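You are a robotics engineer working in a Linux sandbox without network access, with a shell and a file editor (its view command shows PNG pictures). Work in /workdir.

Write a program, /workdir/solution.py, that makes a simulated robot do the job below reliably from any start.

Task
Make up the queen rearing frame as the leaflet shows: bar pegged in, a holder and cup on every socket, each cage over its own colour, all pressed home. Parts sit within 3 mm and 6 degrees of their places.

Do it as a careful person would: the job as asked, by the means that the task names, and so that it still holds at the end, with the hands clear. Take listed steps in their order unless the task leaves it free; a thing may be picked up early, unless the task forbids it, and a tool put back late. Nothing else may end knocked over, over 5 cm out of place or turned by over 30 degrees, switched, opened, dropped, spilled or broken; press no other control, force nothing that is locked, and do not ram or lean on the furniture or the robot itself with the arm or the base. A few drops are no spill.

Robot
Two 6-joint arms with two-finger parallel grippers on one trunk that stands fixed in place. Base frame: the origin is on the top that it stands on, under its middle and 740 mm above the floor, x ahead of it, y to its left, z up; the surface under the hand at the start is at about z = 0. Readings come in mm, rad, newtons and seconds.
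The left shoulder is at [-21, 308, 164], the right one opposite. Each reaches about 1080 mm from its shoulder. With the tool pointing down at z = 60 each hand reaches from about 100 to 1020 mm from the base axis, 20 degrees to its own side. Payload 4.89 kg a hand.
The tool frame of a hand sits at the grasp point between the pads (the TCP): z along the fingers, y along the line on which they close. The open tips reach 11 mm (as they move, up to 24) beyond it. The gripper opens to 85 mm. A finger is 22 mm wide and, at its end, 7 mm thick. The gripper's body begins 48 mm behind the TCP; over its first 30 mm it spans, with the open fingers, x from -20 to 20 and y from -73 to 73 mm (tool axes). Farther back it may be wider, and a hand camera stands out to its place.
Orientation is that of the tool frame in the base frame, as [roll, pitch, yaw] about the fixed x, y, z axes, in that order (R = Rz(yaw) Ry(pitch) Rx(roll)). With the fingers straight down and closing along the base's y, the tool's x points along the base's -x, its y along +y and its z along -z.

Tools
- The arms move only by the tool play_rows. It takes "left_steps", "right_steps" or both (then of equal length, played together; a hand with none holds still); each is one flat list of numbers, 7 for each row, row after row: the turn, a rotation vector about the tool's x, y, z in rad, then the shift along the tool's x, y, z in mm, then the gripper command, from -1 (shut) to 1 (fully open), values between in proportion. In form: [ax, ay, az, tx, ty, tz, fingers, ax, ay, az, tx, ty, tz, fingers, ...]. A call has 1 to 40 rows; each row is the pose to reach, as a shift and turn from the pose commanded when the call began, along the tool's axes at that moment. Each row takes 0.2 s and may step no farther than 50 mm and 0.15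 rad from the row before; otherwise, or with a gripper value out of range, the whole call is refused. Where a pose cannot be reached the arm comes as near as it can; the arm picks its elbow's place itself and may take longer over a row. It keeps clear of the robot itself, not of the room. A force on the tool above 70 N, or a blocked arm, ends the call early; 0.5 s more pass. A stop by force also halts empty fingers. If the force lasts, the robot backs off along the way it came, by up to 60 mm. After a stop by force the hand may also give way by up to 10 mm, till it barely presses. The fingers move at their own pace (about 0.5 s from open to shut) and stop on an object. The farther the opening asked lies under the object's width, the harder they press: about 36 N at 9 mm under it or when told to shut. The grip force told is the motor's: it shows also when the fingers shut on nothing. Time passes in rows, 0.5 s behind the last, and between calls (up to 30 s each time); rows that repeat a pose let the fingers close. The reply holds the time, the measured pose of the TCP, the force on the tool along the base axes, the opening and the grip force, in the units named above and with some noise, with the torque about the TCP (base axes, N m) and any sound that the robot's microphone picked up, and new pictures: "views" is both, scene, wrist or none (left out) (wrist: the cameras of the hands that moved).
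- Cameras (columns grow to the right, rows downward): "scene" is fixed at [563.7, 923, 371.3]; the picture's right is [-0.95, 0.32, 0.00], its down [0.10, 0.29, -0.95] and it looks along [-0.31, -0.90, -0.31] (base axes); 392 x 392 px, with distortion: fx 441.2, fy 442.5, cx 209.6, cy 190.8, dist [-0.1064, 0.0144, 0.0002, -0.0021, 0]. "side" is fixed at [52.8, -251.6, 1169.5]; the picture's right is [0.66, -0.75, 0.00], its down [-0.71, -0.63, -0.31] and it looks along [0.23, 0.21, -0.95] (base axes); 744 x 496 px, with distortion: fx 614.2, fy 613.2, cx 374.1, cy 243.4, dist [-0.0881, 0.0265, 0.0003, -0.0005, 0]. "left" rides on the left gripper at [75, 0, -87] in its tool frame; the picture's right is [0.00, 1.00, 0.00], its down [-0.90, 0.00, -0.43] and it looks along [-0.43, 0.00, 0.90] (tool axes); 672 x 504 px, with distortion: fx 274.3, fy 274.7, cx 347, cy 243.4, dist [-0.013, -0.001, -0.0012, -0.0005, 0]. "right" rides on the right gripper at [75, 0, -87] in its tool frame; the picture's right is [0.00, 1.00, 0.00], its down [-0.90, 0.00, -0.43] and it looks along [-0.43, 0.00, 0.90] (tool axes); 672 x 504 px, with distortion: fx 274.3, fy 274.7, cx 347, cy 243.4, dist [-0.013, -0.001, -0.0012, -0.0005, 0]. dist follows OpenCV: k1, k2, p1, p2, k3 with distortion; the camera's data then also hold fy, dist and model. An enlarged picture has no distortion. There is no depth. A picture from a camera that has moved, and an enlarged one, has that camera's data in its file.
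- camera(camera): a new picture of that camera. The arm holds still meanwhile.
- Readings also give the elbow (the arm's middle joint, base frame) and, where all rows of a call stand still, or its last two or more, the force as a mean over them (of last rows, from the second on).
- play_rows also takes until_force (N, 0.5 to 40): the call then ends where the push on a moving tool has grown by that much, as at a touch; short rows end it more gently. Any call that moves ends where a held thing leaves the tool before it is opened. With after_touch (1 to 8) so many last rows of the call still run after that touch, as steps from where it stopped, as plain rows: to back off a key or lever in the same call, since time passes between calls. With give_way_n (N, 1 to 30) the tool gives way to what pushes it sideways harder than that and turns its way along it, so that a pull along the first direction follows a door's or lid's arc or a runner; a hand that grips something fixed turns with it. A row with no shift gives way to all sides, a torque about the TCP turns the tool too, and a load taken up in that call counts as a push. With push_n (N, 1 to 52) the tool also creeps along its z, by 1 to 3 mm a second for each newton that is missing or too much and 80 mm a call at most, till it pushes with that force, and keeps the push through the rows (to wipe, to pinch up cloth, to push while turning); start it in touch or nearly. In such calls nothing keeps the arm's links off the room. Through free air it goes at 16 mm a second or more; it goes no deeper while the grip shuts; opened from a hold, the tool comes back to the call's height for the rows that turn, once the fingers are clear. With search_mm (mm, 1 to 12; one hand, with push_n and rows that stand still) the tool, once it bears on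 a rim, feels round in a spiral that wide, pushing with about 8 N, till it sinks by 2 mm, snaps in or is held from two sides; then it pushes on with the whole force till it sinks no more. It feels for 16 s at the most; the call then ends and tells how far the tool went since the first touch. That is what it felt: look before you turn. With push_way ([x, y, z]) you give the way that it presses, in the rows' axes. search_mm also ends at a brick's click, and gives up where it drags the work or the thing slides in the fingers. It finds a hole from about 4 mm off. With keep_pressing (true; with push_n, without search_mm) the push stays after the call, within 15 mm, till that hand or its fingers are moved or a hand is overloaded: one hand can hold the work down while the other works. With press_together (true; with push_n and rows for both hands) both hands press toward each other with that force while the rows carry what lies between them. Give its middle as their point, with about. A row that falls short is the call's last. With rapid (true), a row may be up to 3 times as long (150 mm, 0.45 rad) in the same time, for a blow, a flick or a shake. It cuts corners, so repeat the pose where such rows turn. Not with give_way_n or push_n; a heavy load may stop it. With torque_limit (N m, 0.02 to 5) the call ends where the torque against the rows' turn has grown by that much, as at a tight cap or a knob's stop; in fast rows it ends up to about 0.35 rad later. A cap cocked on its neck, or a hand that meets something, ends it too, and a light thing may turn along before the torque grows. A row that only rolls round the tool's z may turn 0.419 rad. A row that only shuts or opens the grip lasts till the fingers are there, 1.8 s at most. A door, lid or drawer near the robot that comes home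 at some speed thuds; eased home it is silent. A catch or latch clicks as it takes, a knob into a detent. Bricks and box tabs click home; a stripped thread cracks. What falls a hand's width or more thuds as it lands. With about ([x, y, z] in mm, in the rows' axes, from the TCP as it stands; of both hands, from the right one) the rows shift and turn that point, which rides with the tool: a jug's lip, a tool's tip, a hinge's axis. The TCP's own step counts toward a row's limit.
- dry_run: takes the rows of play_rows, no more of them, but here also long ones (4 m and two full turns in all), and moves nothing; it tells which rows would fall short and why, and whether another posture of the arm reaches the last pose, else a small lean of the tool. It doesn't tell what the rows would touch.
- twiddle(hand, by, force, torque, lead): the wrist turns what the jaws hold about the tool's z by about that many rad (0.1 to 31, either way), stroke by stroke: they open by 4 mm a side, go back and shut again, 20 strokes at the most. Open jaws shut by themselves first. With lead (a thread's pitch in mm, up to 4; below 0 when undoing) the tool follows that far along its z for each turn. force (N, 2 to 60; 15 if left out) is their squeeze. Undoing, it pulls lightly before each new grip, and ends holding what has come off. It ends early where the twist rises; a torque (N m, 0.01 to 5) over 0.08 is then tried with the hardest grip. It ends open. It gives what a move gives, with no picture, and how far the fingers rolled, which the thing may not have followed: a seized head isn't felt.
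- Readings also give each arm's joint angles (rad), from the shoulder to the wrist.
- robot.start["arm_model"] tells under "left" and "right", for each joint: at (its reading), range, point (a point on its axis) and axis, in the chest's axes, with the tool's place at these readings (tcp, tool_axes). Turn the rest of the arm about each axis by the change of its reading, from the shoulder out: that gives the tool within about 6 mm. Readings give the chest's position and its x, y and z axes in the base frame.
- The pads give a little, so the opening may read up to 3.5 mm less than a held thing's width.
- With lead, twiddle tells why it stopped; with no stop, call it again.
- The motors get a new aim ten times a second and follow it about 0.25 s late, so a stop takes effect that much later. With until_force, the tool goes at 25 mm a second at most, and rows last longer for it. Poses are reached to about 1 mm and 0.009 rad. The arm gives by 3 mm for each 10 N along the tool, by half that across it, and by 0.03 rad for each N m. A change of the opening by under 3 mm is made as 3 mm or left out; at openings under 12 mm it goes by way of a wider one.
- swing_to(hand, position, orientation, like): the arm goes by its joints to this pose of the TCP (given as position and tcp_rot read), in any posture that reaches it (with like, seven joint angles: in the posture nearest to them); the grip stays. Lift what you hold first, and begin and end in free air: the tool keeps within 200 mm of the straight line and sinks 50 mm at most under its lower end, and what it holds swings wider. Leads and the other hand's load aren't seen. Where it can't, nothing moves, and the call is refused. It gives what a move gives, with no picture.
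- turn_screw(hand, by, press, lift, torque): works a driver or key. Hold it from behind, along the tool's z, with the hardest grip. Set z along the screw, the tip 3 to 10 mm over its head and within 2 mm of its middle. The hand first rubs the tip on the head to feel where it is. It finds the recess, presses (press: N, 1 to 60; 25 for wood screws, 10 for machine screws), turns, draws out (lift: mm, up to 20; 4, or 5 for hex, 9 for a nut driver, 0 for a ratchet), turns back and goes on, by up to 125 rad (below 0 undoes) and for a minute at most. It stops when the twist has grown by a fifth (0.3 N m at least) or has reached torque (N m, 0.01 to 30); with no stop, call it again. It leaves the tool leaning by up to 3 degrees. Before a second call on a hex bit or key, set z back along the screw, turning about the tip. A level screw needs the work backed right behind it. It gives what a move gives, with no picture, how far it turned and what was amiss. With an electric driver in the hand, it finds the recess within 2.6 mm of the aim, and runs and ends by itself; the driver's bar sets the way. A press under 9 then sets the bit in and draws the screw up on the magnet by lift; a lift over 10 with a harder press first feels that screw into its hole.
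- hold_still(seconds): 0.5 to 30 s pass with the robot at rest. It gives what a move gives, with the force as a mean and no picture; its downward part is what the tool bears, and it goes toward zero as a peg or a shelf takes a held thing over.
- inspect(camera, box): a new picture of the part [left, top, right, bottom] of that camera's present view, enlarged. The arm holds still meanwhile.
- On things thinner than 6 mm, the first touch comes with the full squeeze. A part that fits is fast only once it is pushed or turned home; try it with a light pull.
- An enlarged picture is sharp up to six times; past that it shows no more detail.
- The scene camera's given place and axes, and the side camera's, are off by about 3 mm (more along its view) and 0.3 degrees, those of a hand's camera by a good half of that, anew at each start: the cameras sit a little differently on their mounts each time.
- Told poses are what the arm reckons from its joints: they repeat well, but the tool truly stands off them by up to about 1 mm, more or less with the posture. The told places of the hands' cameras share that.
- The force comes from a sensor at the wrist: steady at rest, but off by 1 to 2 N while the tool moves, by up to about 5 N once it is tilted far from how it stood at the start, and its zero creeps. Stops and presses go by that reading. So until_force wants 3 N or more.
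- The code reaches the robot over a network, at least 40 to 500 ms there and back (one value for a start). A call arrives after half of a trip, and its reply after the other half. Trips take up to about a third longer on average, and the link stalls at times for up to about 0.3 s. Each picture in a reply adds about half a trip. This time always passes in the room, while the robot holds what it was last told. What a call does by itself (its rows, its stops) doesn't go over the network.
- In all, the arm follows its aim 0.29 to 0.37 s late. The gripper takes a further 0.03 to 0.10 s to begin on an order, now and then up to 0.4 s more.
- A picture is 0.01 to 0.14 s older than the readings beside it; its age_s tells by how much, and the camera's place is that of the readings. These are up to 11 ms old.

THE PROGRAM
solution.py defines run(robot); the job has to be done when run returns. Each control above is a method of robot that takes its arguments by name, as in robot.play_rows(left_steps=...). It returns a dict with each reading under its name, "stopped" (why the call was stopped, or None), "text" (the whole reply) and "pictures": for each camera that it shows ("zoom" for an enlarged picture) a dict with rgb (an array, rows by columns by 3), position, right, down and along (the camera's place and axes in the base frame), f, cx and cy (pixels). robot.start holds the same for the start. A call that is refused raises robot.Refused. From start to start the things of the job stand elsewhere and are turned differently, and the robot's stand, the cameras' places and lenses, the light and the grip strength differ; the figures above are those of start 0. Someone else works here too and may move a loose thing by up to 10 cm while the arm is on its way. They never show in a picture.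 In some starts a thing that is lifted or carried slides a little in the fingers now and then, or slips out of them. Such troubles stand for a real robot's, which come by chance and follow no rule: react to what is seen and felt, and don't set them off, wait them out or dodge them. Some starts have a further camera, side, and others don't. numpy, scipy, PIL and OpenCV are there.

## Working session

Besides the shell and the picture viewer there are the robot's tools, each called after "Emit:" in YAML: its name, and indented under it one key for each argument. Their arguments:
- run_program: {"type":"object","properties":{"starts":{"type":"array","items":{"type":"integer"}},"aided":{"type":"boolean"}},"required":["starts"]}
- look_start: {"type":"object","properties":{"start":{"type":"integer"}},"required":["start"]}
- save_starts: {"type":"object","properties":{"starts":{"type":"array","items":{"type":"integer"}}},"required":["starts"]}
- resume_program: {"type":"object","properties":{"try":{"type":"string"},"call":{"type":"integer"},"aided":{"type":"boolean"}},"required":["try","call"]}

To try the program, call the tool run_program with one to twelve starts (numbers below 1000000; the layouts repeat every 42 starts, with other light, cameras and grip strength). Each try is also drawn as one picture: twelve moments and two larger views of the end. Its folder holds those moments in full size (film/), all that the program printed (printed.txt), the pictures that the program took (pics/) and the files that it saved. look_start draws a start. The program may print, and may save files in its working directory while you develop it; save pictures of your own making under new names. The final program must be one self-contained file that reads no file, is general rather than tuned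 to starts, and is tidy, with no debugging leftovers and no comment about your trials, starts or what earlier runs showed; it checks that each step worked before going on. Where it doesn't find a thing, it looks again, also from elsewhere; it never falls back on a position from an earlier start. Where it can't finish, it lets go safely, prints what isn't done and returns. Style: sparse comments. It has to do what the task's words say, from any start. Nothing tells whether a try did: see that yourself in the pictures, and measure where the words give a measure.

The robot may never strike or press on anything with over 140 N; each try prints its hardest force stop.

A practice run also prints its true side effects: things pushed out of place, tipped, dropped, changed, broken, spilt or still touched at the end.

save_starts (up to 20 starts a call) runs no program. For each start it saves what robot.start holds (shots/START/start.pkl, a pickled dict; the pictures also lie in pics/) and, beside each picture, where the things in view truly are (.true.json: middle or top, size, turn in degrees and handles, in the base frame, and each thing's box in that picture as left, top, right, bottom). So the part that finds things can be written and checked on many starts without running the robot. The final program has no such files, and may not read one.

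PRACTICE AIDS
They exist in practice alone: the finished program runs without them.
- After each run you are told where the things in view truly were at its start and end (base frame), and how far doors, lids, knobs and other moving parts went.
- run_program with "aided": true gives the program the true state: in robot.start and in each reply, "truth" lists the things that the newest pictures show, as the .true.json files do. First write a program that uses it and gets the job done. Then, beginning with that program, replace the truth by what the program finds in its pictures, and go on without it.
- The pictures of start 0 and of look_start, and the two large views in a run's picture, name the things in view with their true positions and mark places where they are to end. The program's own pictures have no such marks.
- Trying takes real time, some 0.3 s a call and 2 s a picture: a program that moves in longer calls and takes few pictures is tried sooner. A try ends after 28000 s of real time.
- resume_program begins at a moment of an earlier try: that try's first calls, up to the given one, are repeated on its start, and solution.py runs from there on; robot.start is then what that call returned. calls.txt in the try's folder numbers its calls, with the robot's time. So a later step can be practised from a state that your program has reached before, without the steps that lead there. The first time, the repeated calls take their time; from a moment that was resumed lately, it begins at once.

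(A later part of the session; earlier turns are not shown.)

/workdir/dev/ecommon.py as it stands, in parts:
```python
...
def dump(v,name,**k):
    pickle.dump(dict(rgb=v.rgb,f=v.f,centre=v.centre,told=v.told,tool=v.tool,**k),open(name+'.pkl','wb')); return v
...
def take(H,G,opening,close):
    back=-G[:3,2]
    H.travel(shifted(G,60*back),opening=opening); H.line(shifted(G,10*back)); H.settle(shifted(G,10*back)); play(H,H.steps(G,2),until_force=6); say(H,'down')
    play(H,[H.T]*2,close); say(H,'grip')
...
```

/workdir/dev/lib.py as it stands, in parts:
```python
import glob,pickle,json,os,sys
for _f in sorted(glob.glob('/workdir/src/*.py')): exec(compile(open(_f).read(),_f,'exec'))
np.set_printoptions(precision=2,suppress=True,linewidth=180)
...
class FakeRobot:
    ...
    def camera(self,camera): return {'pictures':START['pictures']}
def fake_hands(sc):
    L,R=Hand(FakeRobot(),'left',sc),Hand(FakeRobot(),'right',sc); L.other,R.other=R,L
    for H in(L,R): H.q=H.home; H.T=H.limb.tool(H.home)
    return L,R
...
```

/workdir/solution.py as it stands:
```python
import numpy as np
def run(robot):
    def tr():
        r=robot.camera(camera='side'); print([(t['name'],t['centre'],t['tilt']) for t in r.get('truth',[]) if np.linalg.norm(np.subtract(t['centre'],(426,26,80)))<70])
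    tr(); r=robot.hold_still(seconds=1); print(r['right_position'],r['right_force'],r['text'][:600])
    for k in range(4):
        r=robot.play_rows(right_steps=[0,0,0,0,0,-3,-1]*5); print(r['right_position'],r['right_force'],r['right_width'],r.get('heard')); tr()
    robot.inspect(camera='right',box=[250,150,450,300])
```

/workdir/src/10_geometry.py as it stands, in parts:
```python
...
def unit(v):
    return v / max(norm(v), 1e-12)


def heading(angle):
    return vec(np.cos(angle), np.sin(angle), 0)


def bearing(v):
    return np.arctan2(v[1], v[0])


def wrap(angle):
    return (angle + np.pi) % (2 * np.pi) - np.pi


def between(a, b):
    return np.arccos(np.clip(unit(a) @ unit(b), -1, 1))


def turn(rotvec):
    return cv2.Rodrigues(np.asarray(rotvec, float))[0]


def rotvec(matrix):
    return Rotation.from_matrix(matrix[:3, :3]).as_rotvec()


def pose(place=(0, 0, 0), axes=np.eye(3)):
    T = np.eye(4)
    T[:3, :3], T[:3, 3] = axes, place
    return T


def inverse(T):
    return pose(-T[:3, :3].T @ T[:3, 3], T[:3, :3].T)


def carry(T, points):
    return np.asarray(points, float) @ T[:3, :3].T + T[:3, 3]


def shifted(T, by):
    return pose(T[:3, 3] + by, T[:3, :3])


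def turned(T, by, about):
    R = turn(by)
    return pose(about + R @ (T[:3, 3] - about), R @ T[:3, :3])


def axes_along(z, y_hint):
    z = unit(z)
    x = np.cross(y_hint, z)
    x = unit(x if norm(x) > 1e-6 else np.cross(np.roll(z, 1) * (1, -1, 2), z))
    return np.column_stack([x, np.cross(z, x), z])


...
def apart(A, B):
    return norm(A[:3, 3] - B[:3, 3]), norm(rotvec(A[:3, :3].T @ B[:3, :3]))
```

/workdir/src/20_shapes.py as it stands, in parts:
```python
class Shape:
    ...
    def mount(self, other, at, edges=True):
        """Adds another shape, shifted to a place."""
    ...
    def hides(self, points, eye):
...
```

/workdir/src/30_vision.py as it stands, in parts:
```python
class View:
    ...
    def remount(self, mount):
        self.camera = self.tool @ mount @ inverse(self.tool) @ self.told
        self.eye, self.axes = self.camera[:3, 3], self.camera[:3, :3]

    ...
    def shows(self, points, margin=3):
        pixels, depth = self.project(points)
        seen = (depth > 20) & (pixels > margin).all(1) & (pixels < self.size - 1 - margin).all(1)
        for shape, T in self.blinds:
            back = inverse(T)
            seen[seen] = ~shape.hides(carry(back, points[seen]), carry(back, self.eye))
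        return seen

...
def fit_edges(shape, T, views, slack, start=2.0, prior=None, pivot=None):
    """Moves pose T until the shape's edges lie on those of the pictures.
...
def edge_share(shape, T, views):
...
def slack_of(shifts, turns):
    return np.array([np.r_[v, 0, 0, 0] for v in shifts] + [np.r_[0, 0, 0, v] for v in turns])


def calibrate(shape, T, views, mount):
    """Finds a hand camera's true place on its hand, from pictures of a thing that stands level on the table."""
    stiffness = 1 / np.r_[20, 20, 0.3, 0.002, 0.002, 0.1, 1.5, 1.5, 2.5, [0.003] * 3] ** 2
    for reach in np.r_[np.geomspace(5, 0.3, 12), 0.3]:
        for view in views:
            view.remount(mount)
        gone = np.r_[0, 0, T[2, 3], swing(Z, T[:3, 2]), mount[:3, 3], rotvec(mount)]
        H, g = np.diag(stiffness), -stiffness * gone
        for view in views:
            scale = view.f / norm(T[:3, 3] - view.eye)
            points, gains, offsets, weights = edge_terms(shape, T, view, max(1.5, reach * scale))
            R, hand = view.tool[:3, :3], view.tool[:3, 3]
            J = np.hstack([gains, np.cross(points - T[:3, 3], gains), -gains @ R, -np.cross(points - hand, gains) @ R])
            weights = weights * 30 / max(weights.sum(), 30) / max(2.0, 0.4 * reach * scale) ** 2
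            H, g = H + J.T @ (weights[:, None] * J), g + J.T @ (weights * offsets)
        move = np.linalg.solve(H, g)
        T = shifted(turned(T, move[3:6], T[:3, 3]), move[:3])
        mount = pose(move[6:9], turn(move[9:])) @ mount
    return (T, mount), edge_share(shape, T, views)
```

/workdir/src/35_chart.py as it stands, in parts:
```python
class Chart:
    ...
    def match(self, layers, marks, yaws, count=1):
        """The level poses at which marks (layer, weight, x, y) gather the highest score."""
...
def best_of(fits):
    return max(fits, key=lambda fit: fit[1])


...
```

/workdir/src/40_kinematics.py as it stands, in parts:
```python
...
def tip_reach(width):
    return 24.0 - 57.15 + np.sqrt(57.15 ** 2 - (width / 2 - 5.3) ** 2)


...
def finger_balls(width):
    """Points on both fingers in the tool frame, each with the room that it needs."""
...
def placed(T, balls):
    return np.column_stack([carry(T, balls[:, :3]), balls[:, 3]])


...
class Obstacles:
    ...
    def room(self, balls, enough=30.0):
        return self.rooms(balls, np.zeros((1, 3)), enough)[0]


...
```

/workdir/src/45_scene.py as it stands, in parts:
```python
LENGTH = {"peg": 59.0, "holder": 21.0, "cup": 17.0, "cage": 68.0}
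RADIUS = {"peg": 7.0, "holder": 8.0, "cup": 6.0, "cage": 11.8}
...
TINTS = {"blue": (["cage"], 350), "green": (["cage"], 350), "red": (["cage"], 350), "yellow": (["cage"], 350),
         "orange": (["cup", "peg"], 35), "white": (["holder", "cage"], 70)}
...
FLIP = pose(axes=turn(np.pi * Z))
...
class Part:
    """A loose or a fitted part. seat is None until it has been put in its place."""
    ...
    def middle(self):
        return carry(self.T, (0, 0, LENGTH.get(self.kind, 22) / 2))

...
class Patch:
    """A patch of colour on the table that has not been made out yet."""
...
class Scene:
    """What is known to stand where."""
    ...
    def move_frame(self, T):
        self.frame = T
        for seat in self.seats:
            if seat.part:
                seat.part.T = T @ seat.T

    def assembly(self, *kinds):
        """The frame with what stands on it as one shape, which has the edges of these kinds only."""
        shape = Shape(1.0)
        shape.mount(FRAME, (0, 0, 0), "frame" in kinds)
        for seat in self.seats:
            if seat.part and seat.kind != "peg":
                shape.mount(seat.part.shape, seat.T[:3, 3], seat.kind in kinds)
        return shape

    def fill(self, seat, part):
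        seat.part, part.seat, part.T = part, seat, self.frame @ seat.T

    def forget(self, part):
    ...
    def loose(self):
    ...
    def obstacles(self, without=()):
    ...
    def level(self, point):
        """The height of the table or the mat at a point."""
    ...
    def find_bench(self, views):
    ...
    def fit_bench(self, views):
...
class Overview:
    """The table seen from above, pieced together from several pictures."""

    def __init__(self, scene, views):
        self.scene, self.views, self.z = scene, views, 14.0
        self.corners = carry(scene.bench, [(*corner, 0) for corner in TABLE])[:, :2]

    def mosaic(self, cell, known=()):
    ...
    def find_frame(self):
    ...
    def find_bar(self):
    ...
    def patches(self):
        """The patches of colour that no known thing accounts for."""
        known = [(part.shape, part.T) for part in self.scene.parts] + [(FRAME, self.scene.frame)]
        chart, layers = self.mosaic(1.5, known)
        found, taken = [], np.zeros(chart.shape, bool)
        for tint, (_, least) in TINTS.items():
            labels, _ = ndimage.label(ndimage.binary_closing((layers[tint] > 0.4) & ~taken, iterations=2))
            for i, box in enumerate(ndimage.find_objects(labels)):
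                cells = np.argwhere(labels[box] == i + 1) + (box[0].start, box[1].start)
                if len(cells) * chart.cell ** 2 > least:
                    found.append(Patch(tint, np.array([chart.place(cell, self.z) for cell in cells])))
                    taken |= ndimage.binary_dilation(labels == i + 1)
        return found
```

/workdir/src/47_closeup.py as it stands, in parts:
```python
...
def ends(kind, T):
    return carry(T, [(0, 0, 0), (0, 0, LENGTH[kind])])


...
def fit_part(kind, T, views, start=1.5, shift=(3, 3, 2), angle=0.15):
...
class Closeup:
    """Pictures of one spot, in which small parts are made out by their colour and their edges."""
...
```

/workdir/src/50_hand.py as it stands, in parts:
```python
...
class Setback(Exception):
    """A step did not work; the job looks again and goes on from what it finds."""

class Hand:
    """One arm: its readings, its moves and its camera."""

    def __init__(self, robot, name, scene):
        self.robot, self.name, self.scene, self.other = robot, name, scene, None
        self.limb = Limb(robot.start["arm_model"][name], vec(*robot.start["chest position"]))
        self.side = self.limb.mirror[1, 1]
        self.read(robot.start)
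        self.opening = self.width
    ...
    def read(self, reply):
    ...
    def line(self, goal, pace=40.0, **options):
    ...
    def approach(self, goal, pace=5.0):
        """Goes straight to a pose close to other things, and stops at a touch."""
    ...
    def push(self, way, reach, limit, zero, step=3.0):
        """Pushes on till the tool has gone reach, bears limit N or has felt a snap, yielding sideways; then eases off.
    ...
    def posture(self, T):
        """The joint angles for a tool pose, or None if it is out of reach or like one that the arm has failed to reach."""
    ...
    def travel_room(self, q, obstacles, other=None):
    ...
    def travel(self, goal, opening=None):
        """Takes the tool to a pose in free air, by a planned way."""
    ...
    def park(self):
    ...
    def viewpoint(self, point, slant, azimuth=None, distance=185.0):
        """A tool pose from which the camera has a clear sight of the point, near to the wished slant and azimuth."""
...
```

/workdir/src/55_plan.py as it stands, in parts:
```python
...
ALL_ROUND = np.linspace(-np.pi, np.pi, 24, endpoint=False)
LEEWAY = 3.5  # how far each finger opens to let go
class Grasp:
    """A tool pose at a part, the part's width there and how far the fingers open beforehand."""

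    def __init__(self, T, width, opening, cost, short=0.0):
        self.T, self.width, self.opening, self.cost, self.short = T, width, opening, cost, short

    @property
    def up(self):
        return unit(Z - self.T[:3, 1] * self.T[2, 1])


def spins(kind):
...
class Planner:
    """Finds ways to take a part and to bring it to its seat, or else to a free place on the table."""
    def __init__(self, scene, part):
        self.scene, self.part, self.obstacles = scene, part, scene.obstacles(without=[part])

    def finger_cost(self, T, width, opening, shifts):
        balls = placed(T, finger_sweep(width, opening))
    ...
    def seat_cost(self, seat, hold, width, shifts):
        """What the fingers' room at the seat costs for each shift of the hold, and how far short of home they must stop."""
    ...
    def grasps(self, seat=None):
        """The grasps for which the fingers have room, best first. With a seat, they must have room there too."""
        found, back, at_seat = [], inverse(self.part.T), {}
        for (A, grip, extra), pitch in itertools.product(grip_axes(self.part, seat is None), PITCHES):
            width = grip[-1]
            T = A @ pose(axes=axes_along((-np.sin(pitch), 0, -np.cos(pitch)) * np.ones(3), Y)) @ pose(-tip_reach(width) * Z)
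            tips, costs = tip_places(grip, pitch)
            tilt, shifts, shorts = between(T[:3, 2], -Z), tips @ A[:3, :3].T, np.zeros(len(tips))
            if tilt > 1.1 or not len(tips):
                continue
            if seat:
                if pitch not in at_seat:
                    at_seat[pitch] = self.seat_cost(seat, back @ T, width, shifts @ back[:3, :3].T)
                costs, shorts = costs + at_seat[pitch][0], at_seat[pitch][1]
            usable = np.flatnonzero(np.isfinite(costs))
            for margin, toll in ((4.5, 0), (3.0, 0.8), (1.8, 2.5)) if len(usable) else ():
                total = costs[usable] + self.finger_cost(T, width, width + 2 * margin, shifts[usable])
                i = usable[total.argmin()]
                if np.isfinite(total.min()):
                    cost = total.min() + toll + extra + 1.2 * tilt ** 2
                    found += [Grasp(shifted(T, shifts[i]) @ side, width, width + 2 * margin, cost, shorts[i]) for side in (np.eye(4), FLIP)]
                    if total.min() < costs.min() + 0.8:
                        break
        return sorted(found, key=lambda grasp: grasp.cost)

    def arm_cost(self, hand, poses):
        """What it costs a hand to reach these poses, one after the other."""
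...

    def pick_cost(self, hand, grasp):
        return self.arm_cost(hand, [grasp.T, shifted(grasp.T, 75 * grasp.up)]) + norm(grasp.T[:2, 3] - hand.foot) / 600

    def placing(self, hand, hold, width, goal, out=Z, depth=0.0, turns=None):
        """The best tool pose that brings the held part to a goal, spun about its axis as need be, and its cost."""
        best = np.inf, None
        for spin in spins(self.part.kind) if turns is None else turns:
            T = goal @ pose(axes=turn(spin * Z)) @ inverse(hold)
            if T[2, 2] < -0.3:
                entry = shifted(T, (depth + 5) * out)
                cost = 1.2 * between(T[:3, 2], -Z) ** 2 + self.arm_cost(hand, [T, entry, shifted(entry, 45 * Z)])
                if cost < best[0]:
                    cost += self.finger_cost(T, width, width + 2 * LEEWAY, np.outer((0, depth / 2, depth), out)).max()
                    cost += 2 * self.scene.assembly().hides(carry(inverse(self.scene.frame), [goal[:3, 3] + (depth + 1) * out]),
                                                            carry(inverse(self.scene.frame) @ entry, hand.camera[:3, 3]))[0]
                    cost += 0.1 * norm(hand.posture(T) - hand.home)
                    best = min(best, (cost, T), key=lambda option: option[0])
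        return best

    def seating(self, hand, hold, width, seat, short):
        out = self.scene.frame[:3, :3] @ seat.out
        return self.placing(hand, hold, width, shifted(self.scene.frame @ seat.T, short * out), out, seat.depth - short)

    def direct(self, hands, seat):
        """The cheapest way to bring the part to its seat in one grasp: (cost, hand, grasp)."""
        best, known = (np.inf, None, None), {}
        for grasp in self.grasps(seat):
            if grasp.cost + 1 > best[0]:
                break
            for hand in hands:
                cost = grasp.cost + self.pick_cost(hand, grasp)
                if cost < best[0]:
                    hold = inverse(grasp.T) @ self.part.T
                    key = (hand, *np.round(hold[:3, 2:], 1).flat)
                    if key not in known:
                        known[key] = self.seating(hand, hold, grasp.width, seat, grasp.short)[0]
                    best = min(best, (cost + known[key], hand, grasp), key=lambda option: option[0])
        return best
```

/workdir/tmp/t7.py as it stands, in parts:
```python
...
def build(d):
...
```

```bash
cd /workdir && python3 - <<'EOF'
s=open('src/55_plan.py').read()
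def sub(a,b):
    global s
    assert a in s,a; s=s.replace(a,b,1)
sub('''    """A tool pose at a part, the part's width there and how far the fingers open beforehand."""

    def __init__(self, T, width, opening, cost, short=0.0):
        self.T, self.width, self.opening, self.cost, self.short = T, width, opening, cost, short
''','''    """A tool pose at a part, the part's pose in the tool, its width there and how far the fingers open beforehand."""

    def __init__(self, T, part_pose, width, opening, cost, short):
        self.T, self.hold, self.width, self.opening = T, inverse(T) @ part_pose, width, opening
        self.cost, self.short = cost, short
''')
sub('''        self.scene, self.part, self.obstacles = scene, part, scene.obstacles(without=[part])
''','''        self.scene, self.part, self.obstacles = scene, part, scene.obstacles(without=[part])
        self.assembly, self.picks = scene.assembly(), {}
''')
sub('''                    found += [Grasp(shifted(T, shifts[i]) @ side, width, width + 2 * margin, cost, shorts[i]) for side in (np.eye(4), FLIP)]
''','''                    found += [Grasp(shifted(T, shifts[i]) @ side, spun, width, width + 2 * margin, cost, shorts[i]) for side in (np.eye(4), FLIP)]
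''')
sub('''            if seat:
                if pitch not in at_seat:
                    at_seat[pitch] = self.seat_cost(seat, back @ T, width, shifts @ back[:3, :3].T)
''','''            spun = A if between(A[:3, 2], self.part.T[:3, 2]) < 0.1 else self.part.T
            if seat:
                if pitch not in at_seat:
                    at_seat[pitch] = self.seat_cost(seat, inverse(spun) @ T, width, shifts @ spun[:3, :3])
''')
sub('found, back, at_seat = [], inverse(self.part.T), {}','found, at_seat = [], {}')
s=s[:s.index('    def pick_cost(')]+'''    def pick_cost(self, hand, grasp):
        if (hand, grasp) not in self.picks:
            cost = self.arm_cost(hand, [grasp.T, shifted(grasp.T, 75 * grasp.up)])
            self.picks[hand, grasp] = cost + norm(grasp.T[:2, 3] - hand.foot) / 600
        return self.picks[hand, grasp]

    def placing(self, hand, hold, width, goal, out=Z, depth=0.0):
        """The best tool pose that brings the held part to a goal, spun about its axis as need be, and its cost."""
        best, back = (np.inf, None), inverse(self.scene.frame)
        tools = [goal @ pose(axes=turn(spin * Z)) @ inverse(hold) for spin in spins(self.part.kind)]
        for T in sorted(tools, key=lambda T: T[2, 2]):
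            cost, entry, q = 1.2 * between(T[:3, 2], -Z) ** 2, shifted(T, (depth + 5) * out), hand.posture(T)
            if T[2, 2] > -0.3 or q is None or cost > best[0]:
                continue
            cost += 0.1 * norm(q - hand.home) + self.finger_cost(T, width, width + 2 * LEEWAY, np.outer((0, depth / 2, depth), out)).max()
            cost += 2 * self.assembly.hides(carry(back, [goal[:3, 3] + (depth + 1) * out]), carry(back @ entry, hand.camera[:3, 3]))[0]
            if cost < best[0]:
                best = min(best, (cost + self.arm_cost(hand, [T, entry, shifted(entry, 45 * Z)]), T), key=lambda option: option[0])
        return best

    def seating(self, hand, hold, grasp, seat):
        out = self.scene.frame[:3, :3] @ seat.out
        return self.placing(hand, hold, grasp.width, shifted(self.scene.frame @ seat.T, grasp.short * out), out, seat.depth - grasp.short)

    def pressing(self, hand, top):
        """A tool pose with the shut fingertips on this point."""
        tools = [pose(top + tip_reach(0) * Z, turn(yaw * Z) @ DOWN) for yaw in ALL_ROUND]
        tools = sorted((T for T in tools if hand.posture(T) is not None), key=lambda T: norm(hand.posture(T) - hand.q))
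        for T in tools:
            if self.obstacles.room(placed(T, finger_balls(0))) > 2 and self.arm_cost(hand, [T, shifted(T, 40 * Z)]) < 1:
                return T
        return None

    def cheapest(self, hands, grasps, delivery):
        """The hand and grasp that cost least to pick with and to deliver, or None."""
        least, best, known = np.inf, None, {}
        for grasp, hand in itertools.product(grasps, hands):
            if grasp.cost + 1.2 > least:
                break
            cost, key = grasp.cost + self.pick_cost(hand, grasp), (hand, *np.round(grasp.hold[:3, 2:], 1).flat)
            if cost < least:
                if key not in known:
                    known[key] = delivery(hand, grasp)[0]
                if cost + known[key] < least:
                    least, best = cost + known[key], (hand, grasp)
        log("    plan cost", round(least, 1))
        return best

    def direct(self, hands, seat):
        """The hand and grasp that bring the part straight to its seat, or None."""
        return self.cheapest(hands, self.grasps(seat), lambda hand, grasp: self.seating(hand, grasp.hold, grasp, seat))

    def free_spots(self, hands):
        """A few level places with room round them, nearest first."""
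        scene, found = self.scene, []
        spots = [carry(scene.bench, (x, y, 0)) for x in range(-180, 121, 20) for y in range(-500, 501, 20)]
        spots = [p * (1, 1, 0) + scene.level(p) * Z for p in spots if min(norm(p[:2] - hand.foot) for hand in hands) > 290
                 and all(scene.level(p + 35 * d) == scene.level(p) for d in (X, -X, Y, -Y))]
        spots.sort(key=lambda p: norm(p - self.part.middle) + 0.5 * norm(p - scene.frame[:3, 3]))
        for radius, p in itertools.product((110, 60), spots):
            if all(norm(p - other) > 90 for other in found) and self.obstacles.room(np.array([[*p + (radius + 1) * Z, radius]])) > 0.9:
                found.append(p)
        return found[:4]

    def staging(self, hands, seat):
        """The hand, grasp and goal that move the part to a free place from where it can go straight to its seat."""
        kind, grasps, before = self.part.kind, self.grasps(), self.part.T
        for spot in self.free_spots(hands) if grasps and kind != "bar" else ():
            homeward = bearing(min((hand.foot - spot[:2] for hand in hands), key=norm))
            ways = [heading(homeward + off * np.pi / 4) for off in (0, 1, -1, 2, -2, 3, -3, 4)]
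            goals = [pose(spot + RADIUS[kind] * Z - LENGTH[kind] / 2 * way, axes_along(way, np.cross(Z, way))) for way in ways]
            for goal in [pose(spot)] * (kind == "cup") + goals:
                plan = self.cheapest(hands, grasps, lambda hand, grasp: self.placing(hand, grasp.hold, grasp.width, goal))
                if plan:
                    self.part.T = goal
                    onward = Planner(self.scene, self.part).direct(hands, seat)
                    self.part.T = before
                    if onward:
                        return *plan, goal
        return None
'''
open('src/55_plan.py','w').write(s)
EOF
cat > src/60_sight.py <<'EOF'
SURVEY = (470, 60, 0), (330, 90, -0.45), (400, 310, -0.45), (470, 310, 0), (470, 560, 0), (400, 560, -0.45)
SURE = 0.3  # the share of a thing's edges that must be found


class Sight:
    """Looks at the table with the hands' cameras, and keeps the scene up to date."""

    def __init__(self, scene, hands):
        self.scene, self.hands, self.surveys = scene, hands, 0

    def look(self, point, slant, span, azimuth=None, distance=185.0, hands=None):
        """A picture of the point from free air, by whichever hand gets there; None if neither does."""
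        hands = hands or sorted(self.hands, key=lambda hand: norm(point[:2] - hand.foot) + 120 * hand.parked)
        for hand in (hand for hand in hands for _ in range(2)):
            T = hand.viewpoint(point, slant, azimuth, distance)
            if T is not None:
                try:
                    hand.other.park()
                    hand.travel(T)
                    return hand.view(point, span)
                except Setback as trouble:
                    log("   look failed", trouble)
        log("   no look at", point)
        return None

    def sweep(self):
        """Pictures of the whole table, from other places each time, with the hand that took each."""
        shift, yaw = vec(*((0, 0, 0), (-40, -70, -30), (-90, 50, 0))[self.surveys % 3]), (0, -1.4, 1.4)[self.surveys % 3]
        self.surveys += 1
        for hand in self.hands:
            hand.other.park()
            for x, y, lean in SURVEY:
                try:
                    place = (vec(x, y, 310) + shift) * (1, hand.side, 1)
                    hand.travel(pose(place, turn(yaw * hand.side * Z) @ turn(-lean * Y) @ DOWN), 85)
                except Setback as trouble:
                    log("   survey pose failed", x, y, trouble)
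                    continue
                height, width = hand.lens["rgb"].shape[:2]
                yield hand, hand.view()
                yield hand, hand.view(box=(0.22 * width, 0, 0.82 * width, 0.6 * height))

    def survey(self):
        """Finds the bench, the frame and every loose part."""
        scene, taken = self.scene, list(self.sweep())
        views, first = [view for _, view in taken], scene.frame is None
        if first and scene.find_bench(views[::2]) < 0.15:
            scene.bench = None
            raise Setback("the mats are not to be seen")
        overview = Overview(scene, views)
        T, share = overview.find_frame()
        log("survey: frame", T[:3, 3], share)
        if share < SURE:
            raise Setback("the frame is not to be seen")
        scene.move_frame(T)
        if first:
            try:
                for hand in sorted(self.hands, key=lambda hand: hand.parked):
                    self.calibrate(hand)
            except Setback:
                scene.frame = None
                raise
            for hand, view in taken:
                view.remount(hand.mount)
            log("bench", scene.fit_bench(views), scene.bench[:3, 3])
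        else:
            self.check_frame()
        self.take_stock(overview)

    def calibrate(self, hand):
        """Finds the camera's true place on the hand, and the frame's, from pictures of the posts."""
        scene = self.scene
        F = scene.frame if scene.frame[1, 0] * hand.side > 0 else scene.frame @ FLIP
        looks = (-1, 0, 1.57), (-1, 0.6, np.pi), (1, 0.6, 0.5), (1, 0, -1.57), (1, 0.6, -1.2), (1, 0.6, np.pi)
        views = [self.look(carry(F, (end * HOLE_X, 0, 60)), slant, 120, bearing(F[:3, 0]) + azimuth, hands=[hand])
                 for end, slant, azimuth in looks]
        views = [view for view in views if view]
        (F, mount), share = best_of(calibrate(FRAME, F, views, pose(by)) for by in (0 * X, 3 * X, -3 * X, 3 * Y, -3 * Y))
        log("calibrate", hand.name, len(views), F[:3, 3], mount[:3, 3], share)
        if share < 0.5 or len(views) < 4:
            raise Setback(f"the {hand.name} camera's pictures of the frame do not agree")
        hand.mount = mount
        for view in views:
            view.remount(mount)
        F = max(F, F @ FLIP, key=lambda T: edge_share(SLOT_EDGES, T, views))
        log("   slots", edge_share(SLOT_EDGES, F, views), edge_share(SLOT_EDGES, F @ FLIP, views))
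        scene.move_frame(pose(F[:3, 3] * (1, 1, 0), turn(bearing(F[:3, 0]) * Z)))

    def fit_frame(self, views, kinds, spread):
        """The frame's pose as these pictures show it, if it stands within about spread of where it was."""
        shape, frame = self.scene.assembly(*kinds), self.scene.frame
        slack = slack_of([spread * X, spread * Y, 0.5 * Z], [spread / 150 * Z])
        starts = [0 * X] + [spread * way for way in (X, -X, Y, -Y)] * (spread > 2)
        T, share = best_of(fit_edges(shape, frame @ pose(by), views, slack, max(spread, 1.5), frame) for by in starts)
        log("    frame", T[:3, 3] - frame[:3, 3], round(wrap(bearing(T[:3, 0]) - bearing(frame[:3, 0])) * 57.3, 2), round(share, 2))
        if share < SURE:
            raise FrameLost("the frame is not where it was")
        self.scene.move_frame(shifted(T, -T[2, 3] * Z))
        return T

    def check_frame(self):
        ends = carry(self.scene.frame, [(-HOLE_X, 0, 60), (HOLE_X, 0, 60)])
        views = [self.look(end, 0.3, 160) for end in ends]
        self.fit_frame([view for view in views if view], ["frame"], 4.0)

    def take_stock(self, overview):
        """Makes out the things in the overview that are not known yet."""
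        scene = self.scene
        if not any(part.kind == "bar" for part in scene.parts):
            T, share = overview.find_bar()
            log("bar", T[:3, 3], T[:3, 2], share)
            if share > SURE:
                scene.parts.append(Part("bar", T))
        scene.patches = overview.patches()
        while scene.patches:
            hand = min(self.hands, key=lambda hand: hand.parked)
            self.make_out(min(scene.patches, key=lambda patch: norm(patch.middle - hand.T[:3, 3]) - 2 * hand.side * patch.middle[1]))
        keep(scene)

    def make_out(self, patch):
        scene = self.scene
        views = [self.look(patch.middle, slant, 140) for slant in (0, 0.6)]
        scene.patches.remove(patch)
        closeup = Closeup(scene, [view for view in views if view], patch.middle)
        within = 12 + 0.3 * norm(patch.points - patch.middle, axis=1).max()
        kinds, least = TINTS[patch.tint]
        fits = [(kind, *closeup.make_out(kind, patch.tint, patch.middle, within)) for kind in kinds if closeup.views]
        log("  patch", patch.tint, patch.middle[:2].round(), len(patch.points), [(f[0], round(float(f[2]), 2), round(float(f[3]), 2)) for f in fits])
        fits = [(share * np.sqrt(area), kind, T) for kind, T, share, cover, area in fits if share > SURE and cover > 0.3]
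        if fits:
            _, kind, T = max(fits, key=lambda fit: fit[0])
            part = Part(kind, T, patch.tint if kind == "cage" else None)
            log("     ->", part, part.middle, T[:3, 2])
            scene.parts.append(part)
            balls = placed(T, part.balls())
            rest = patch.points[norm(patch.points[:, None, :2] - balls[:, :2], axis=2).min(1) > RADIUS[kind] + 6]
            if len(rest) * Overview.CELL ** 2 > least:
                scene.patches.append(Patch(patch.tint, rest))

    def rescan(self, point):
        """Takes stock anew round a point."""
        view = self.look(point * (1, 1, 0), 0, 340, distance=290)
        if view:
            for part in self.scene.loose():
                if view.shows(part.middle[None], 40)[0] and fit_part(part.kind, part.T, [view], shift=(1, 1, 0.5), angle=0.03)[1] < SURE:
                    log("   gone", part, part.middle)
                    self.scene.forget(part)
            self.take_stock(Overview(self.scene, [view, min(self.hands, key=lambda hand: hand.parked).view()]))

    def follow(self, hand, part):
        """Corrects a loose part's pose from the hand that hovers over it. Tells whether it lies as was thought."""
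        kind, before = part.kind, part.T
        view = hand.view(part.middle, LENGTH.get(kind, 220) + 35)
        slack = slack_of([2 * X, 2 * Y, 0.3 * Z], [0.08 * Z, 0.01 * X, 0.01 * Y])
        T, share = fit_edges(part.shape, before, [view], slack, 1.5)
        log("    follow", carry(T, (0, 0, 10)) - carry(before, (0, 0, 10)), round(apart(T, before)[1] * 57.3, 1), round(share, 2))
        if share < SURE:
            raise PartLost(part)
        part.T = T
        return apart(T, before)[0] < 3 and apart(T, before)[1] < 0.12

    def in_hand(self, hand, view):
        """Corrects the held part's pose in the fingers. Gives how far it has slid."""
        part, T, across = hand.held, hand.T @ hand.hold, hand.T[:3, 1]
        down = unit(across * across[2] - Z)
        pivot = carry(inverse(hand.hold), (0, 0, tip_reach(hand.width) - 6))
        tight = slack_of([down, 0.5 * np.cross(across, down), 0.3 * across], [0.03 * across])
        fit = fit_edges(part.shape, T, [view], tight, 1.5, pivot=pivot)
        starts = [turned(shifted(T, drop * down), angle * across, carry(T, pivot)) for drop in (0, 3, 6) for angle in (0, 0.15, -0.15)]
        slid = best_of(fit_edges(part.shape, S, [view], 4 * tight, 2.0, pivot=pivot) for S in starts)
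        log("    in hand", *[(carry(inverse(hand.T), carry(S, pivot)) - carry(hand.hold, pivot), round(rotvec(S @ inverse(T)) @ across * 57.3, 1), round(float(q), 2)) for S, q in (fit, slid)])
        S, share = slid if slid[1] > fit[1] + 0.1 else fit
        if share < 0.25:
            raise Setback(f"the {part} has moved in the fingers")
        hand.hold = inverse(hand.T) @ S
        view.blinds.append((part.shape, S))
        return norm(ends(part.kind, S) - ends(part.kind, T), axis=1).max()

    def stands(self, seat, view, frame):
        """How far the seat's part stands short of home in this picture, or None if it is not seen there."""
        home, out = frame @ seat.T, frame[:3, :3] @ seat.out
        aside = axes_along(out, X + 0.3 * Y).T[:2]
        slack = slack_of([3 * out, *0.7 * aside], 0.03 * aside)
        view.blinds.append((self.scene.assembly(without=seat), frame))
        T, share = best_of(fit_edges(SHAPES[seat.kind], shifted(home, d * out), [view], slack, 1.5) for d in (0, 2.5, 5))
        view.blinds.pop()
        off, tilt = T[:3, 3] - home[:3, 3], between(T[:3, 2], home[:3, 2])
        log("    stands", off, round(tilt * 57.3, 1), round(share, 2))
        return off @ out if share > SURE and norm(off - off @ out * out) < 2.5 and tilt < 0.12 else None
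EOF
cat > src/70_job.py <<'EOF'
SQUEEZE = {"bar": 12, "peg": 12, "holder": 12, "cup": 4, "cage": 4}
LIMIT_IN_FINGERS = {"bar": 6, "holder": 24, "cup": 7, "cage": 7}
TRIES = 9


class Job:
    """Fills the seats in the leaflet's order, and looks again whenever a step goes wrong."""

    def __init__(self, robot):
        self.scene = Scene()
        self.hands = left, right = [Hand(robot, name, self.scene) for name in ("left", "right")]
        left.other, right.other = right, left
        self.sight = Sight(self.scene, self.hands)

    def work(self):
        self.survey()
        for _ in range(3):
            while seat := self.next_seat():
                seat.tries += 1
                log("SEAT", seat.name, seat.tries)
                try:
                    self.serve(seat)
                except Setback as trouble:
                    print(f"{seat.name}: {trouble}; looking again")
                    log("SETBACK", trouble)
                    self.recover(trouble)
            if self.inspect():
                return

    def next_seat(self):
        for seat in self.scene.seats:
            if not seat.part and seat.tries < TRIES and (seat.needs is None or seat.needs.part):
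                return seat
        return None

    def survey(self):
        for left in range(3, -1, -1):
            try:
                return self.sight.survey()
            except Setback as trouble:
                log("SURVEY SETBACK", trouble)
                if not left:
                    raise

    def serve(self, seat):
        """Puts a part in the seat, or else moves one to where it can be taken for that."""
        wanted = lambda: [part for part in self.scene.loose() if (part.kind, part.colour) == (seat.kind, seat.colour)]
        if not wanted():
            self.survey()
        parts = sorted(wanted(), key=lambda part: 300 * part.troubles + norm(part.middle - self.scene.frame[:3, 3]))
        if not parts:
            raise Setback("no such part is to be seen")
        for part in parts:
            if part.troubles < 2 and (plan := Planner(self.scene, part).direct(self.hands, seat)):
                self.pick(*plan, part)
                return self.fit(plan[0], seat)
        for part in parts:
            if plan := Planner(self.scene, part).staging(self.hands, seat):
                hand, grasp, goal = plan
                log("   staging to", goal[:3, 3], goal[:3, 2])
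                self.pick(hand, grasp, part)
                return self.set_down(hand, Planner(self.scene, part).placing(hand, grasp.hold, grasp.width, goal)[1])
        for part in parts:
            self.scene.forget(part)
        for hand in self.hands:
            hand.barred.clear()
        raise Setback("the part lies where the fingers cannot take it")

    def pick(self, hand, grasp, part):
        log("   pick", part, part.middle, part.T[:3, 2], hand.name, "tool", grasp.T[:3, 2], "hold", grasp.hold[:3, 2], grasp.hold[:3, 3], "open", grasp.opening - grasp.width, "short", grasp.short)
        part.troubles += 1
        on_part = inverse(part.T) @ grasp.T
        hand.other.park()
        hand.travel(shifted(grasp.T, 60 * grasp.up), grasp.opening)
        for height in (14, 0):
            if not self.sight.follow(hand, part):
                raise Setback(f"the {part} lies a little differently")
            grasp.T = part.T @ on_part
            hand.approach(shifted(grasp.T, height * grasp.up), 8 if height else 2)
        miss = carry(inverse(hand.T), grasp.T[:3, 3]) * (1, 0, 1)
        hand.rest(max(grasp.width - SQUEEZE[part.kind], 0))
        hand.rest()
        log("    grip", miss, hand.width, hand.force)
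        if abs(hand.width - grasp.width + 0.3) > 2:
            hand.rest(grasp.opening)
            raise PartLost(part)
        hand.held, hand.hold, hand.grasp = part, shifted(grasp.hold, miss), grasp
        if hand.line(shifted(hand.T, 70 * grasp.up), 20):
            raise Setback(f"the {part} does not come up")

    def let_go(self, hand):
        part, hand.held = hand.held, None
        part.T = hand.T @ hand.hold
        hand.rest(hand.grasp.width + 2 * LEEWAY)
        hand.line(shifted(hand.T, 55 * unit(Z - hand.T[:3, 1] * hand.T[2, 1])), 12)
        return part

    def set_down(self, hand, T):
        """Lays the held part down with the tool at T, and finds how it has come to lie."""
        hand.travel(shifted(T, 50 * Z))
        hand.line(shifted(T, 10 * Z), 8, until_force=5)
        zero = hand.rest()
        hand.push(-Z, hand.T[2, 3] - T[2, 3] + 1.5, 2.0, zero, 2.0)
        part = self.let_go(hand)
        self.scene.forget(part)
        self.sight.rescan(part.middle)

    def fit(self, hand, seat):
        """Brings the held part to its seat, puts it in and presses it home."""
        scene, part = self.scene, hand.held
        target = self.aim(hand, seat)
        hand.snapped = False
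        {"bar": self.lower_bar, "peg": self.slide_peg}.get(seat.kind, self.plug_in)(hand, seat, target)
        scene.fill(seat, self.let_go(hand))
        try:
            self.confirm(seat) if seat.kind == "peg" else self.press(hand, seat)
        except Setback:
            if seat.part:
                self.confirm(seat)
            raise

    def aim(self, hand, seat):
        """Hovers high over the seat and checks the hold. Gives the pose on the frame that the part is to take."""
        scene, part = self.scene, hand.held
        for _ in range(3):
            _, T = Planner(scene, part).seating(hand, hand.hold, hand.grasp, seat)
            if T is None:
                break
            target, frame = inverse(scene.frame) @ T @ hand.hold, scene.frame
            hand.travel(shifted(self.tool_for(hand, frame, target, seat, seat.depth + 5), 45 * Z))
            view = hand.view(carry(hand.T @ hand.hold, (0, 0, LENGTH.get(part.kind, 0) / 2)), LENGTH.get(part.kind, 300) + 35)
            slid = self.sight.in_hand(hand, view)
            view = hand.view(carry(frame @ seat.T, (0, 0, 0)), 330 if seat.kind == "bar" else 200)
            view.blinds.append((part.shape, hand.T @ hand.hold))
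            self.sight.fit_frame([view], ["frame", "bar"], 3.0)
            if slid < 1.5 and apart(frame, scene.frame)[0] < 4:
                return target
        raise Setback(f"the {part} sits badly in the fingers")

    def tool_for(self, hand, frame, target, seat, short):
        return frame @ shifted(target, (short - hand.grasp.short) * seat.out) @ inverse(hand.hold)

    def sight_in(self, hand, seat):
        """Looks at the held part and its seat together. Gives the frame's pose as this hand sees it."""
        span = {"bar": 330, "peg": 120, "cage": 130}.get(seat.kind, 90)
        view = hand.view(carry(hand.T @ hand.hold, (0, 0, LENGTH.get(seat.kind, 0) / 4)), span)
        self.sight.in_hand(hand, view)
        return self.sight.fit_frame([view], ["frame"] if seat.kind in ("bar", "peg") else ["bar", "holder", "cup"], 1.0)

    def lower_bar(self, hand, seat, target):
        """The bar is as long as its gap, so one end goes in first and is set against its wall before the other follows."""
        def path(frame, x, z, tilt):
            end = carry(target, (132, 0, 0))
            return frame @ shifted(turned(target, tilt * Y, end), vec(x, 0, z - SLOT_FLOOR)) @ inverse(hand.hold)

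        hand.approach(path(self.scene.frame, -2.5, POST_TOP + 5, 0.05), 8)
        frame = self.sight_in(hand, seat)
        hand.approach(path(frame, -2.5, POST_TOP + 3, 0.05))
        zero = hand.rest()
        try:
            for x, tilt in ((-2.5, 0.05), (1.5, 0.05), (1.5, 0), (0.9, 0)):
                if hand.line(path(frame, x, 72, tilt), 1.5, until_force=9):
                    raise Setback("the bar catches on a post")
                log("      bar", hand.rest() - zero, hand.T[:3, 3] - path(frame, x, 72, tilt)[:3, 3])
            home = path(frame, 0.9, SLOT_FLOOR, 0)
            place, _ = hand.push(-Z, hand.T[2, 3] - home[2, 3] + 1, LIMIT_IN_FINGERS["bar"], zero, 4.0)
            if place[2] - home[2, 3] > 5:
                raise Setback("the bar sticks in the slots")
        except Setback:
            hand.line(shifted(hand.T, 45 * Z), 8)
            raise

    def slide_peg(self, hand, seat, target):
        """The frame slides at a light push, so the peg goes in by short steps and its way is judged from pictures."""
        frame, short = self.scene.frame, seat.depth + 4
        hand.approach(self.tool_for(hand, frame, target, seat, short), 8)
        frame, lifts = self.sight_in(hand, seat), [0, 1.2, -1.2, 0]
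        for _ in range(9):
            out = frame[:3, :3] @ seat.out
            hand.approach(shifted(self.tool_for(hand, frame, target, seat, short), lifts[0] * Z * (short > seat.depth)), 3)
            zero = hand.rest() if short > seat.depth else zero
            hand.push(-out, short + 1.2, 2.2, zero, 3.5)
            frame = self.sight_in(hand, seat)
            short = (hand.T[:3, 3] - self.tool_for(hand, frame, target, seat, 0)[:3, 3]) @ out
            log("    peg short", short)
            if short < 1.0:
                return
            if short > seat.depth - 3:
                short, lifts = seat.depth + 4, lifts[1:]
                if not lifts:
                    break
        hand.line(shifted(hand.T, (seat.depth + 8) * out), 4)
        raise Setback("the peg does not go through its holes")

    def plug_in(self, hand, seat, target):
        """Sets a holder, cup or cage on its mate, and tries a little to the sides if it stands on the rim."""
        frame, short = self.scene.frame, hand.grasp.short
        hand.approach(self.tool_for(hand, frame, target, seat, seat.depth + 5), 8)
        for ahead, aside in (0, 0), (1.6, 0), (-1.6, 0), (0, 1.6), (0, -1.6):
            frame = self.sight_in(hand, seat)
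            sideways = hand.T[:3, 1] * (1, 1, 0)
            home = shifted(self.tool_for(hand, frame, target, seat, 0), aside * sideways + ahead * np.cross(sideways, Z))
            hand.approach(shifted(home, (seat.depth + 2.5) * Z))
            zero = hand.rest()
            if seat.depth > 10 and not hand.line(shifted(home, 6 * Z), 2.5, until_force=5):
                hand.rest()
            place, load = hand.push(-Z, hand.T[2, 3] - home[2, 3] - short + 0.5, LIMIT_IN_FINGERS[seat.kind], zero)
            log("    plug", place - home[:3, 3], load)
            if hand.snapped or place[2] - home[2, 3] < 4.5:
                return
            hand.line(shifted(home, (seat.depth + 5) * Z), 5)
        raise Setback(f"the {hand.held} does not go in")

    def press(self, hand, seat):
        """Presses a part home with the shut fingertips, which also tells its height."""
        part, snapped = seat.part, hand.snapped
        top = seat.T @ pose((0, 0, LENGTH.get(part.kind, SOCKET_TOP)))
        planner = Planner(self.scene, part)
        for hand in hand, hand.other:
            T = planner.pressing(hand, (self.scene.frame @ top)[:3, 3])
            if T is not None:
                break
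        else:
            raise Setback("there is no room to press")
        on_frame = inverse(self.scene.frame) @ T
        hand.other.park()
        hand.travel(shifted(T, 40 * Z), 0)
        view = hand.view(part.middle, 330 if part.kind == "bar" else LENGTH[part.kind] + 90)
        frame = self.sight.fit_frame([view], ["frame"] if part.kind == "bar" else ["bar"], 2.1 if part.kind == "bar" else 1.0)
        if self.sight.stands(seat, view, frame) is None:
            self.confirm(seat)
            hand.other.park()
            hand.travel(shifted(T, 40 * Z), 0)
        T = frame @ on_frame
        hand.approach(shifted(T, 8 * Z), 8)
        zero = hand.rest()
        for limit in (12,) if part.kind == "bar" else (48, 58):
            hand.snapped = snapped
            place, load = hand.push(-Z, hand.T[2, 3] - T[2, 3] + 3, limit, zero, 4.0)
            height, snapped = place[2] - T[2, 3], hand.snapped
            log("    PRESS", part.kind, round(height, 1), round(load, 1), "snap" * snapped)
            if snapped or load < 5 or part.kind == "cup" and height < 1.5:
                break
        hand.line(shifted(T, 40 * Z), 12)
        if load < 5 or height > 2.2:
            self.unseat(seat)
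            raise Setback(f"the {part} is not home")

    def confirm(self, seat):
        """Checks a filled seat from two sides, and frees it if its part is not there."""
        across = bearing(self.scene.frame[:3, 1])
        looks = ((0.0, None), (0.6, across)) if seat.kind == "peg" else ((0.8, across), (0.5, across + np.pi))
        for slant, azimuth in looks:
            view = self.sight.look(seat.part.middle, slant, LENGTH.get(seat.kind, 220) + 80, azimuth)
            if view:
                frame = self.sight.fit_frame([view], ["frame"] if seat.kind in ("bar", "peg") else ["frame", "bar"], 2.1)
                if self.sight.stands(seat, view, frame) is not None:
                    return
        part = seat.part
        self.unseat(seat)
        raise Setback(f"the {part} is not in its place")

    def unseat(self, seat):
        part = seat.part
        self.scene.forget(part)
        self.sight.rescan(part.middle)

    def inspect(self):
        """Looks the finished frame over. Tells whether all that was put in is still in place."""
        good = True
        for seat in self.scene.seats:
            if seat.part and seat.kind in ("peg", "cage"):
                try:
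                    self.confirm(seat)
                except Setback as trouble:
                    print(f"{seat.name}: {trouble}; looking again")
                    self.recover(trouble)
                    good = False
        return good

    def recover(self, trouble):
        """Gets the hands clear and empty, and brings the scene up to date."""
        for _ in range(3):
            try:
                for hand in self.hands:
                    self.clear(hand)
                if isinstance(trouble, PartLost) and trouble.part in self.scene.parts:
                    self.scene.forget(trouble.part)
                    self.sight.rescan(trouble.part.middle)
                elif isinstance(trouble, FrameLost):
                    self.survey()
                return
            except Setback as more:
                log("RECOVERY SETBACK", more)
                trouble = more if isinstance(more, FrameLost) else trouble

    def clear(self, hand):
        part, where = hand.held, hand.T[:3, 3]
        if part and hand.width < hand.grasp.width - 2.5:
            hand.held = None
            self.scene.forget(part)
        if hand.travel_room(hand.q, self.scene.obstacles(without=[hand.held]), hand.other.q) < 15 and hand.T[2, 3] < 200:
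            hand.line(shifted(hand.T, 55 * Z), 10, until_force=15)
        if hand.held:
            self.set_down(hand, hand.grasp.T)
        elif part:
            self.sight.rescan(where)

    def leave(self):
        """Lays down what is still held, parks the arms and tells what is not done."""
        for step in (self.clear, Hand.park, Hand.park):
            for hand in self.hands:
                try:
                    step(hand)
                except Setback as trouble:
                    print(trouble)
        missing = [seat.name for seat in self.scene.seats if not seat.part]
        print("Not done: " + ", ".join(missing) if missing else "The frame is made up.")


def run(robot):
    job = Job(robot)
    try:
        job.work()
    except Setback as trouble:
        print(f"Giving up: {trouble}")
    job.leave()
EOF
python3 - <<'EOF'
def sub(f,a,b,n=1):
    s=open(f).read(); assert a in s,(f,a); open(f,'w').write(s.replace(a,b,n))
sub('/workdir/src/50_hand.py','''class Hand:''','''class FrameLost(Setback):
    pass


class PartLost(Setback):
    def __init__(self, part):
        super().__init__(f"the {part} is not where it was")
        self.part = part


class Hand:''')
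sub('/workdir/src/45_scene.py','def assembly(self, *kinds):','def assembly(self, *kinds, without=None):')
sub('/workdir/src/45_scene.py','if seat.part and seat.kind != "peg":','if seat.part and seat.kind != "peg" and seat is not without:')
sub('/workdir/src/45_scene.py','''    def __init__(self, scene, views):
        self.scene, self.views, self.z''','''    CELL = 1.5

    def __init__(self, scene, views):
        self.scene, self.views, self.z''')
sub('/workdir/src/45_scene.py','self.mosaic(1.5, known)','self.mosaic(self.CELL, known)')
sub('/workdir/src/47_closeup.py','''    return carry(T, [(0, 0, 0), (0, 0, LENGTH[kind])])''','''    return carry(T, [(-132, 0, 0), (132, 0, 0)] if kind == "bar" else [(0, 0, 0), (0, 0, LENGTH[kind])])''')
EOF
cat > dev/log.py <<'EOF'
import pickle,time,sys,traceback
np.set_printoptions(precision=1,suppress=True,linewidth=220,legacy='1.25')
_clock=[0,0]; _views=[]; _f=open('log.txt','w'); _kept=[]
def log(*a):
    print('%4d'%_clock[0],*[('%.2f'%x if isinstance(x,float) else x) for x in a],file=_f,flush=True)
def keep(sc):
    _kept.append(dict(clock=_clock[0],bench=sc.bench,frame=sc.frame,parts=[(p.kind,p.T,p.colour,sc.seats.index(p.seat) if p.seat else None) for p in sc.parts])); pickle.dump(_kept,open('scenes.pkl','wb'))
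_call=Hand.call
def _c(self,control,**k):
    r=_call(self,control,**k); _clock[0]=r.get('clock',_clock[0]); _clock[1]+=1
    if r.get('heard') and r['heard']!='snap': log('      HEARD',r['heard'])
    return r
Hand.call=_c
_view=Hand.view
def _rec(self,*a,**k):
    v=_view(self,*a,**k); by=sys._getframe(1).f_code.co_name
    _views.append(dict(told=v.told,f=v.f,centre=v.centre,tool=v.tool,mount=self.mount,w=self.width,hand=self.name,q={self.name:self.q,self.other.name:self.other.q},by=by,clock=_clock[0],call=_clock[1],frame=self.scene.frame,
        held=self.held and (self.held.kind,self.hold),seated=[i for i,s in enumerate(self.scene.seats) if s.part]))
    pickle.dump(_views,open('views.pkl','wb')); v.number=len(_views)-1
    if by not in('sweep',): log('        view',v.number,by,'call',_clock[1])
    return v
Hand.view=_rec
_run=run
def run(robot):
    try: _run(robot)
    except BaseException: log(traceback.format_exc()); raise
    finally:
        import resource; log('cpu',time.process_time(),'MB',resource.getrusage(0).ru_maxrss//1024)
EOF
cat > build.sh <<'EOF'
#!/bin/bash
# build.sh dev|final
cd /workdir
python3 - "$1" <<'PY'
import glob,re,sys
s="\n\n\n".join(open(f).read().strip("\n") for f in sorted(glob.glob('src/*.py')))+"\n"
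if sys.argv[1]=='dev': s+=open('dev/log.py').read()+"".join(open(f).read() for f in sys.argv[2:])
else:
    s="".join(l for l in s.splitlines(True) if not re.match(r'\s*(log|keep)\(',l))
open('solution.py','w').write(s); compile(s,'solution.py','exec')
PY
EOF
chmod +x build.sh; sed -i "s/^for _f in sorted/def log(*a): pass\ndef keep(*a): pass\nfor _f in sorted/" dev/lib.py; ./build.sh dev
cat > tmp/t11.py <<'EOF'
import sys,time; sys.path.insert(0,'dev')
from lib import *
keep=pickle.load(open('tmp/keep.pkl','rb'))
for run in sys.argv[1:]:
    I=pickle.load(open(run+'/info2.pkl','rb')); sc=Scene(); sc.bench=I['bench']; sc.frame=I['frame']; hands=fake_hands(sc)
    sc.parts=[Part('bar',I['bar'])]+[Part(k,T,tint if k=='cage' else None) for r,ns,k,tint,T,q in keep if r==run and q>0.3]; out=[]
    for seat in sc.seats:
        c=[p for p in sc.loose() if p.kind==seat.kind and p.colour==seat.colour]
        if not c: c=[Part(seat.kind,pose((0,0,-500)))]; sc.parts+=c
        else:
            p=c[0]; t=time.time(); plan=Planner(sc,p).direct(hands,seat); r='d'
            if not plan: plan=Planner(sc,p).staging(hands,seat); r='s' if plan else 'NONE%s%s'%(p.middle.round(),p.T[:3,2].round(1))
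            out.append('%s:%s%s%.0f'%(p.kind[:3],r,plan[0].name[0].upper() if plan else '',time.time()-t))
        sc.fill(seat,c[0])
        if seat.kind!='peg' and Planner(sc,c[0]).pressing(hands[0],carry(c[0].T,(0,0,LENGTH.get(seat.kind,22)))) is None: out.append('nopress')
    print(run[-7:],*out,flush=True)
EOF
python3 -c "
import pickle; print({k[0] for k in pickle.load(open('tmp/keep.pkl','rb'))})"; python3 tmp/t11.py runs/021_start0 runs/021_start33
```

```text
{'runs/021_start12', 'runs/021_start33', 'runs/019_start2', 'runs/021_start38', 'runs/021_start0', 'runs/021_start15'}
_start0 bar:dL1 peg:dL0 peg:dL1 hol:sL6 hol:sL5 hol:dR2 hol:dL2 cup:dR6 cup:dR3 cup:dR5 cup:dR4 cup:dR3 cag:dR5 cag:dR8 cag:dR8 cag:dR5 cag:dR5
start33 bar:dL0 peg:dL0 peg:dL0 hol:NONE[129. 314.  11.][-0.9  0.  -0.4]2 hol:dL2 hol:dL2 hol:sL5 hol:dL2 cup:dR5 cup:dR5 cup:dR4 cup:dR4 cup:NONE[ 349. -544.    9.][-0.  0. -1.]5 cag:dR4 cag:dR5 cag:sR24 cag:dR6 cag:dR5
```

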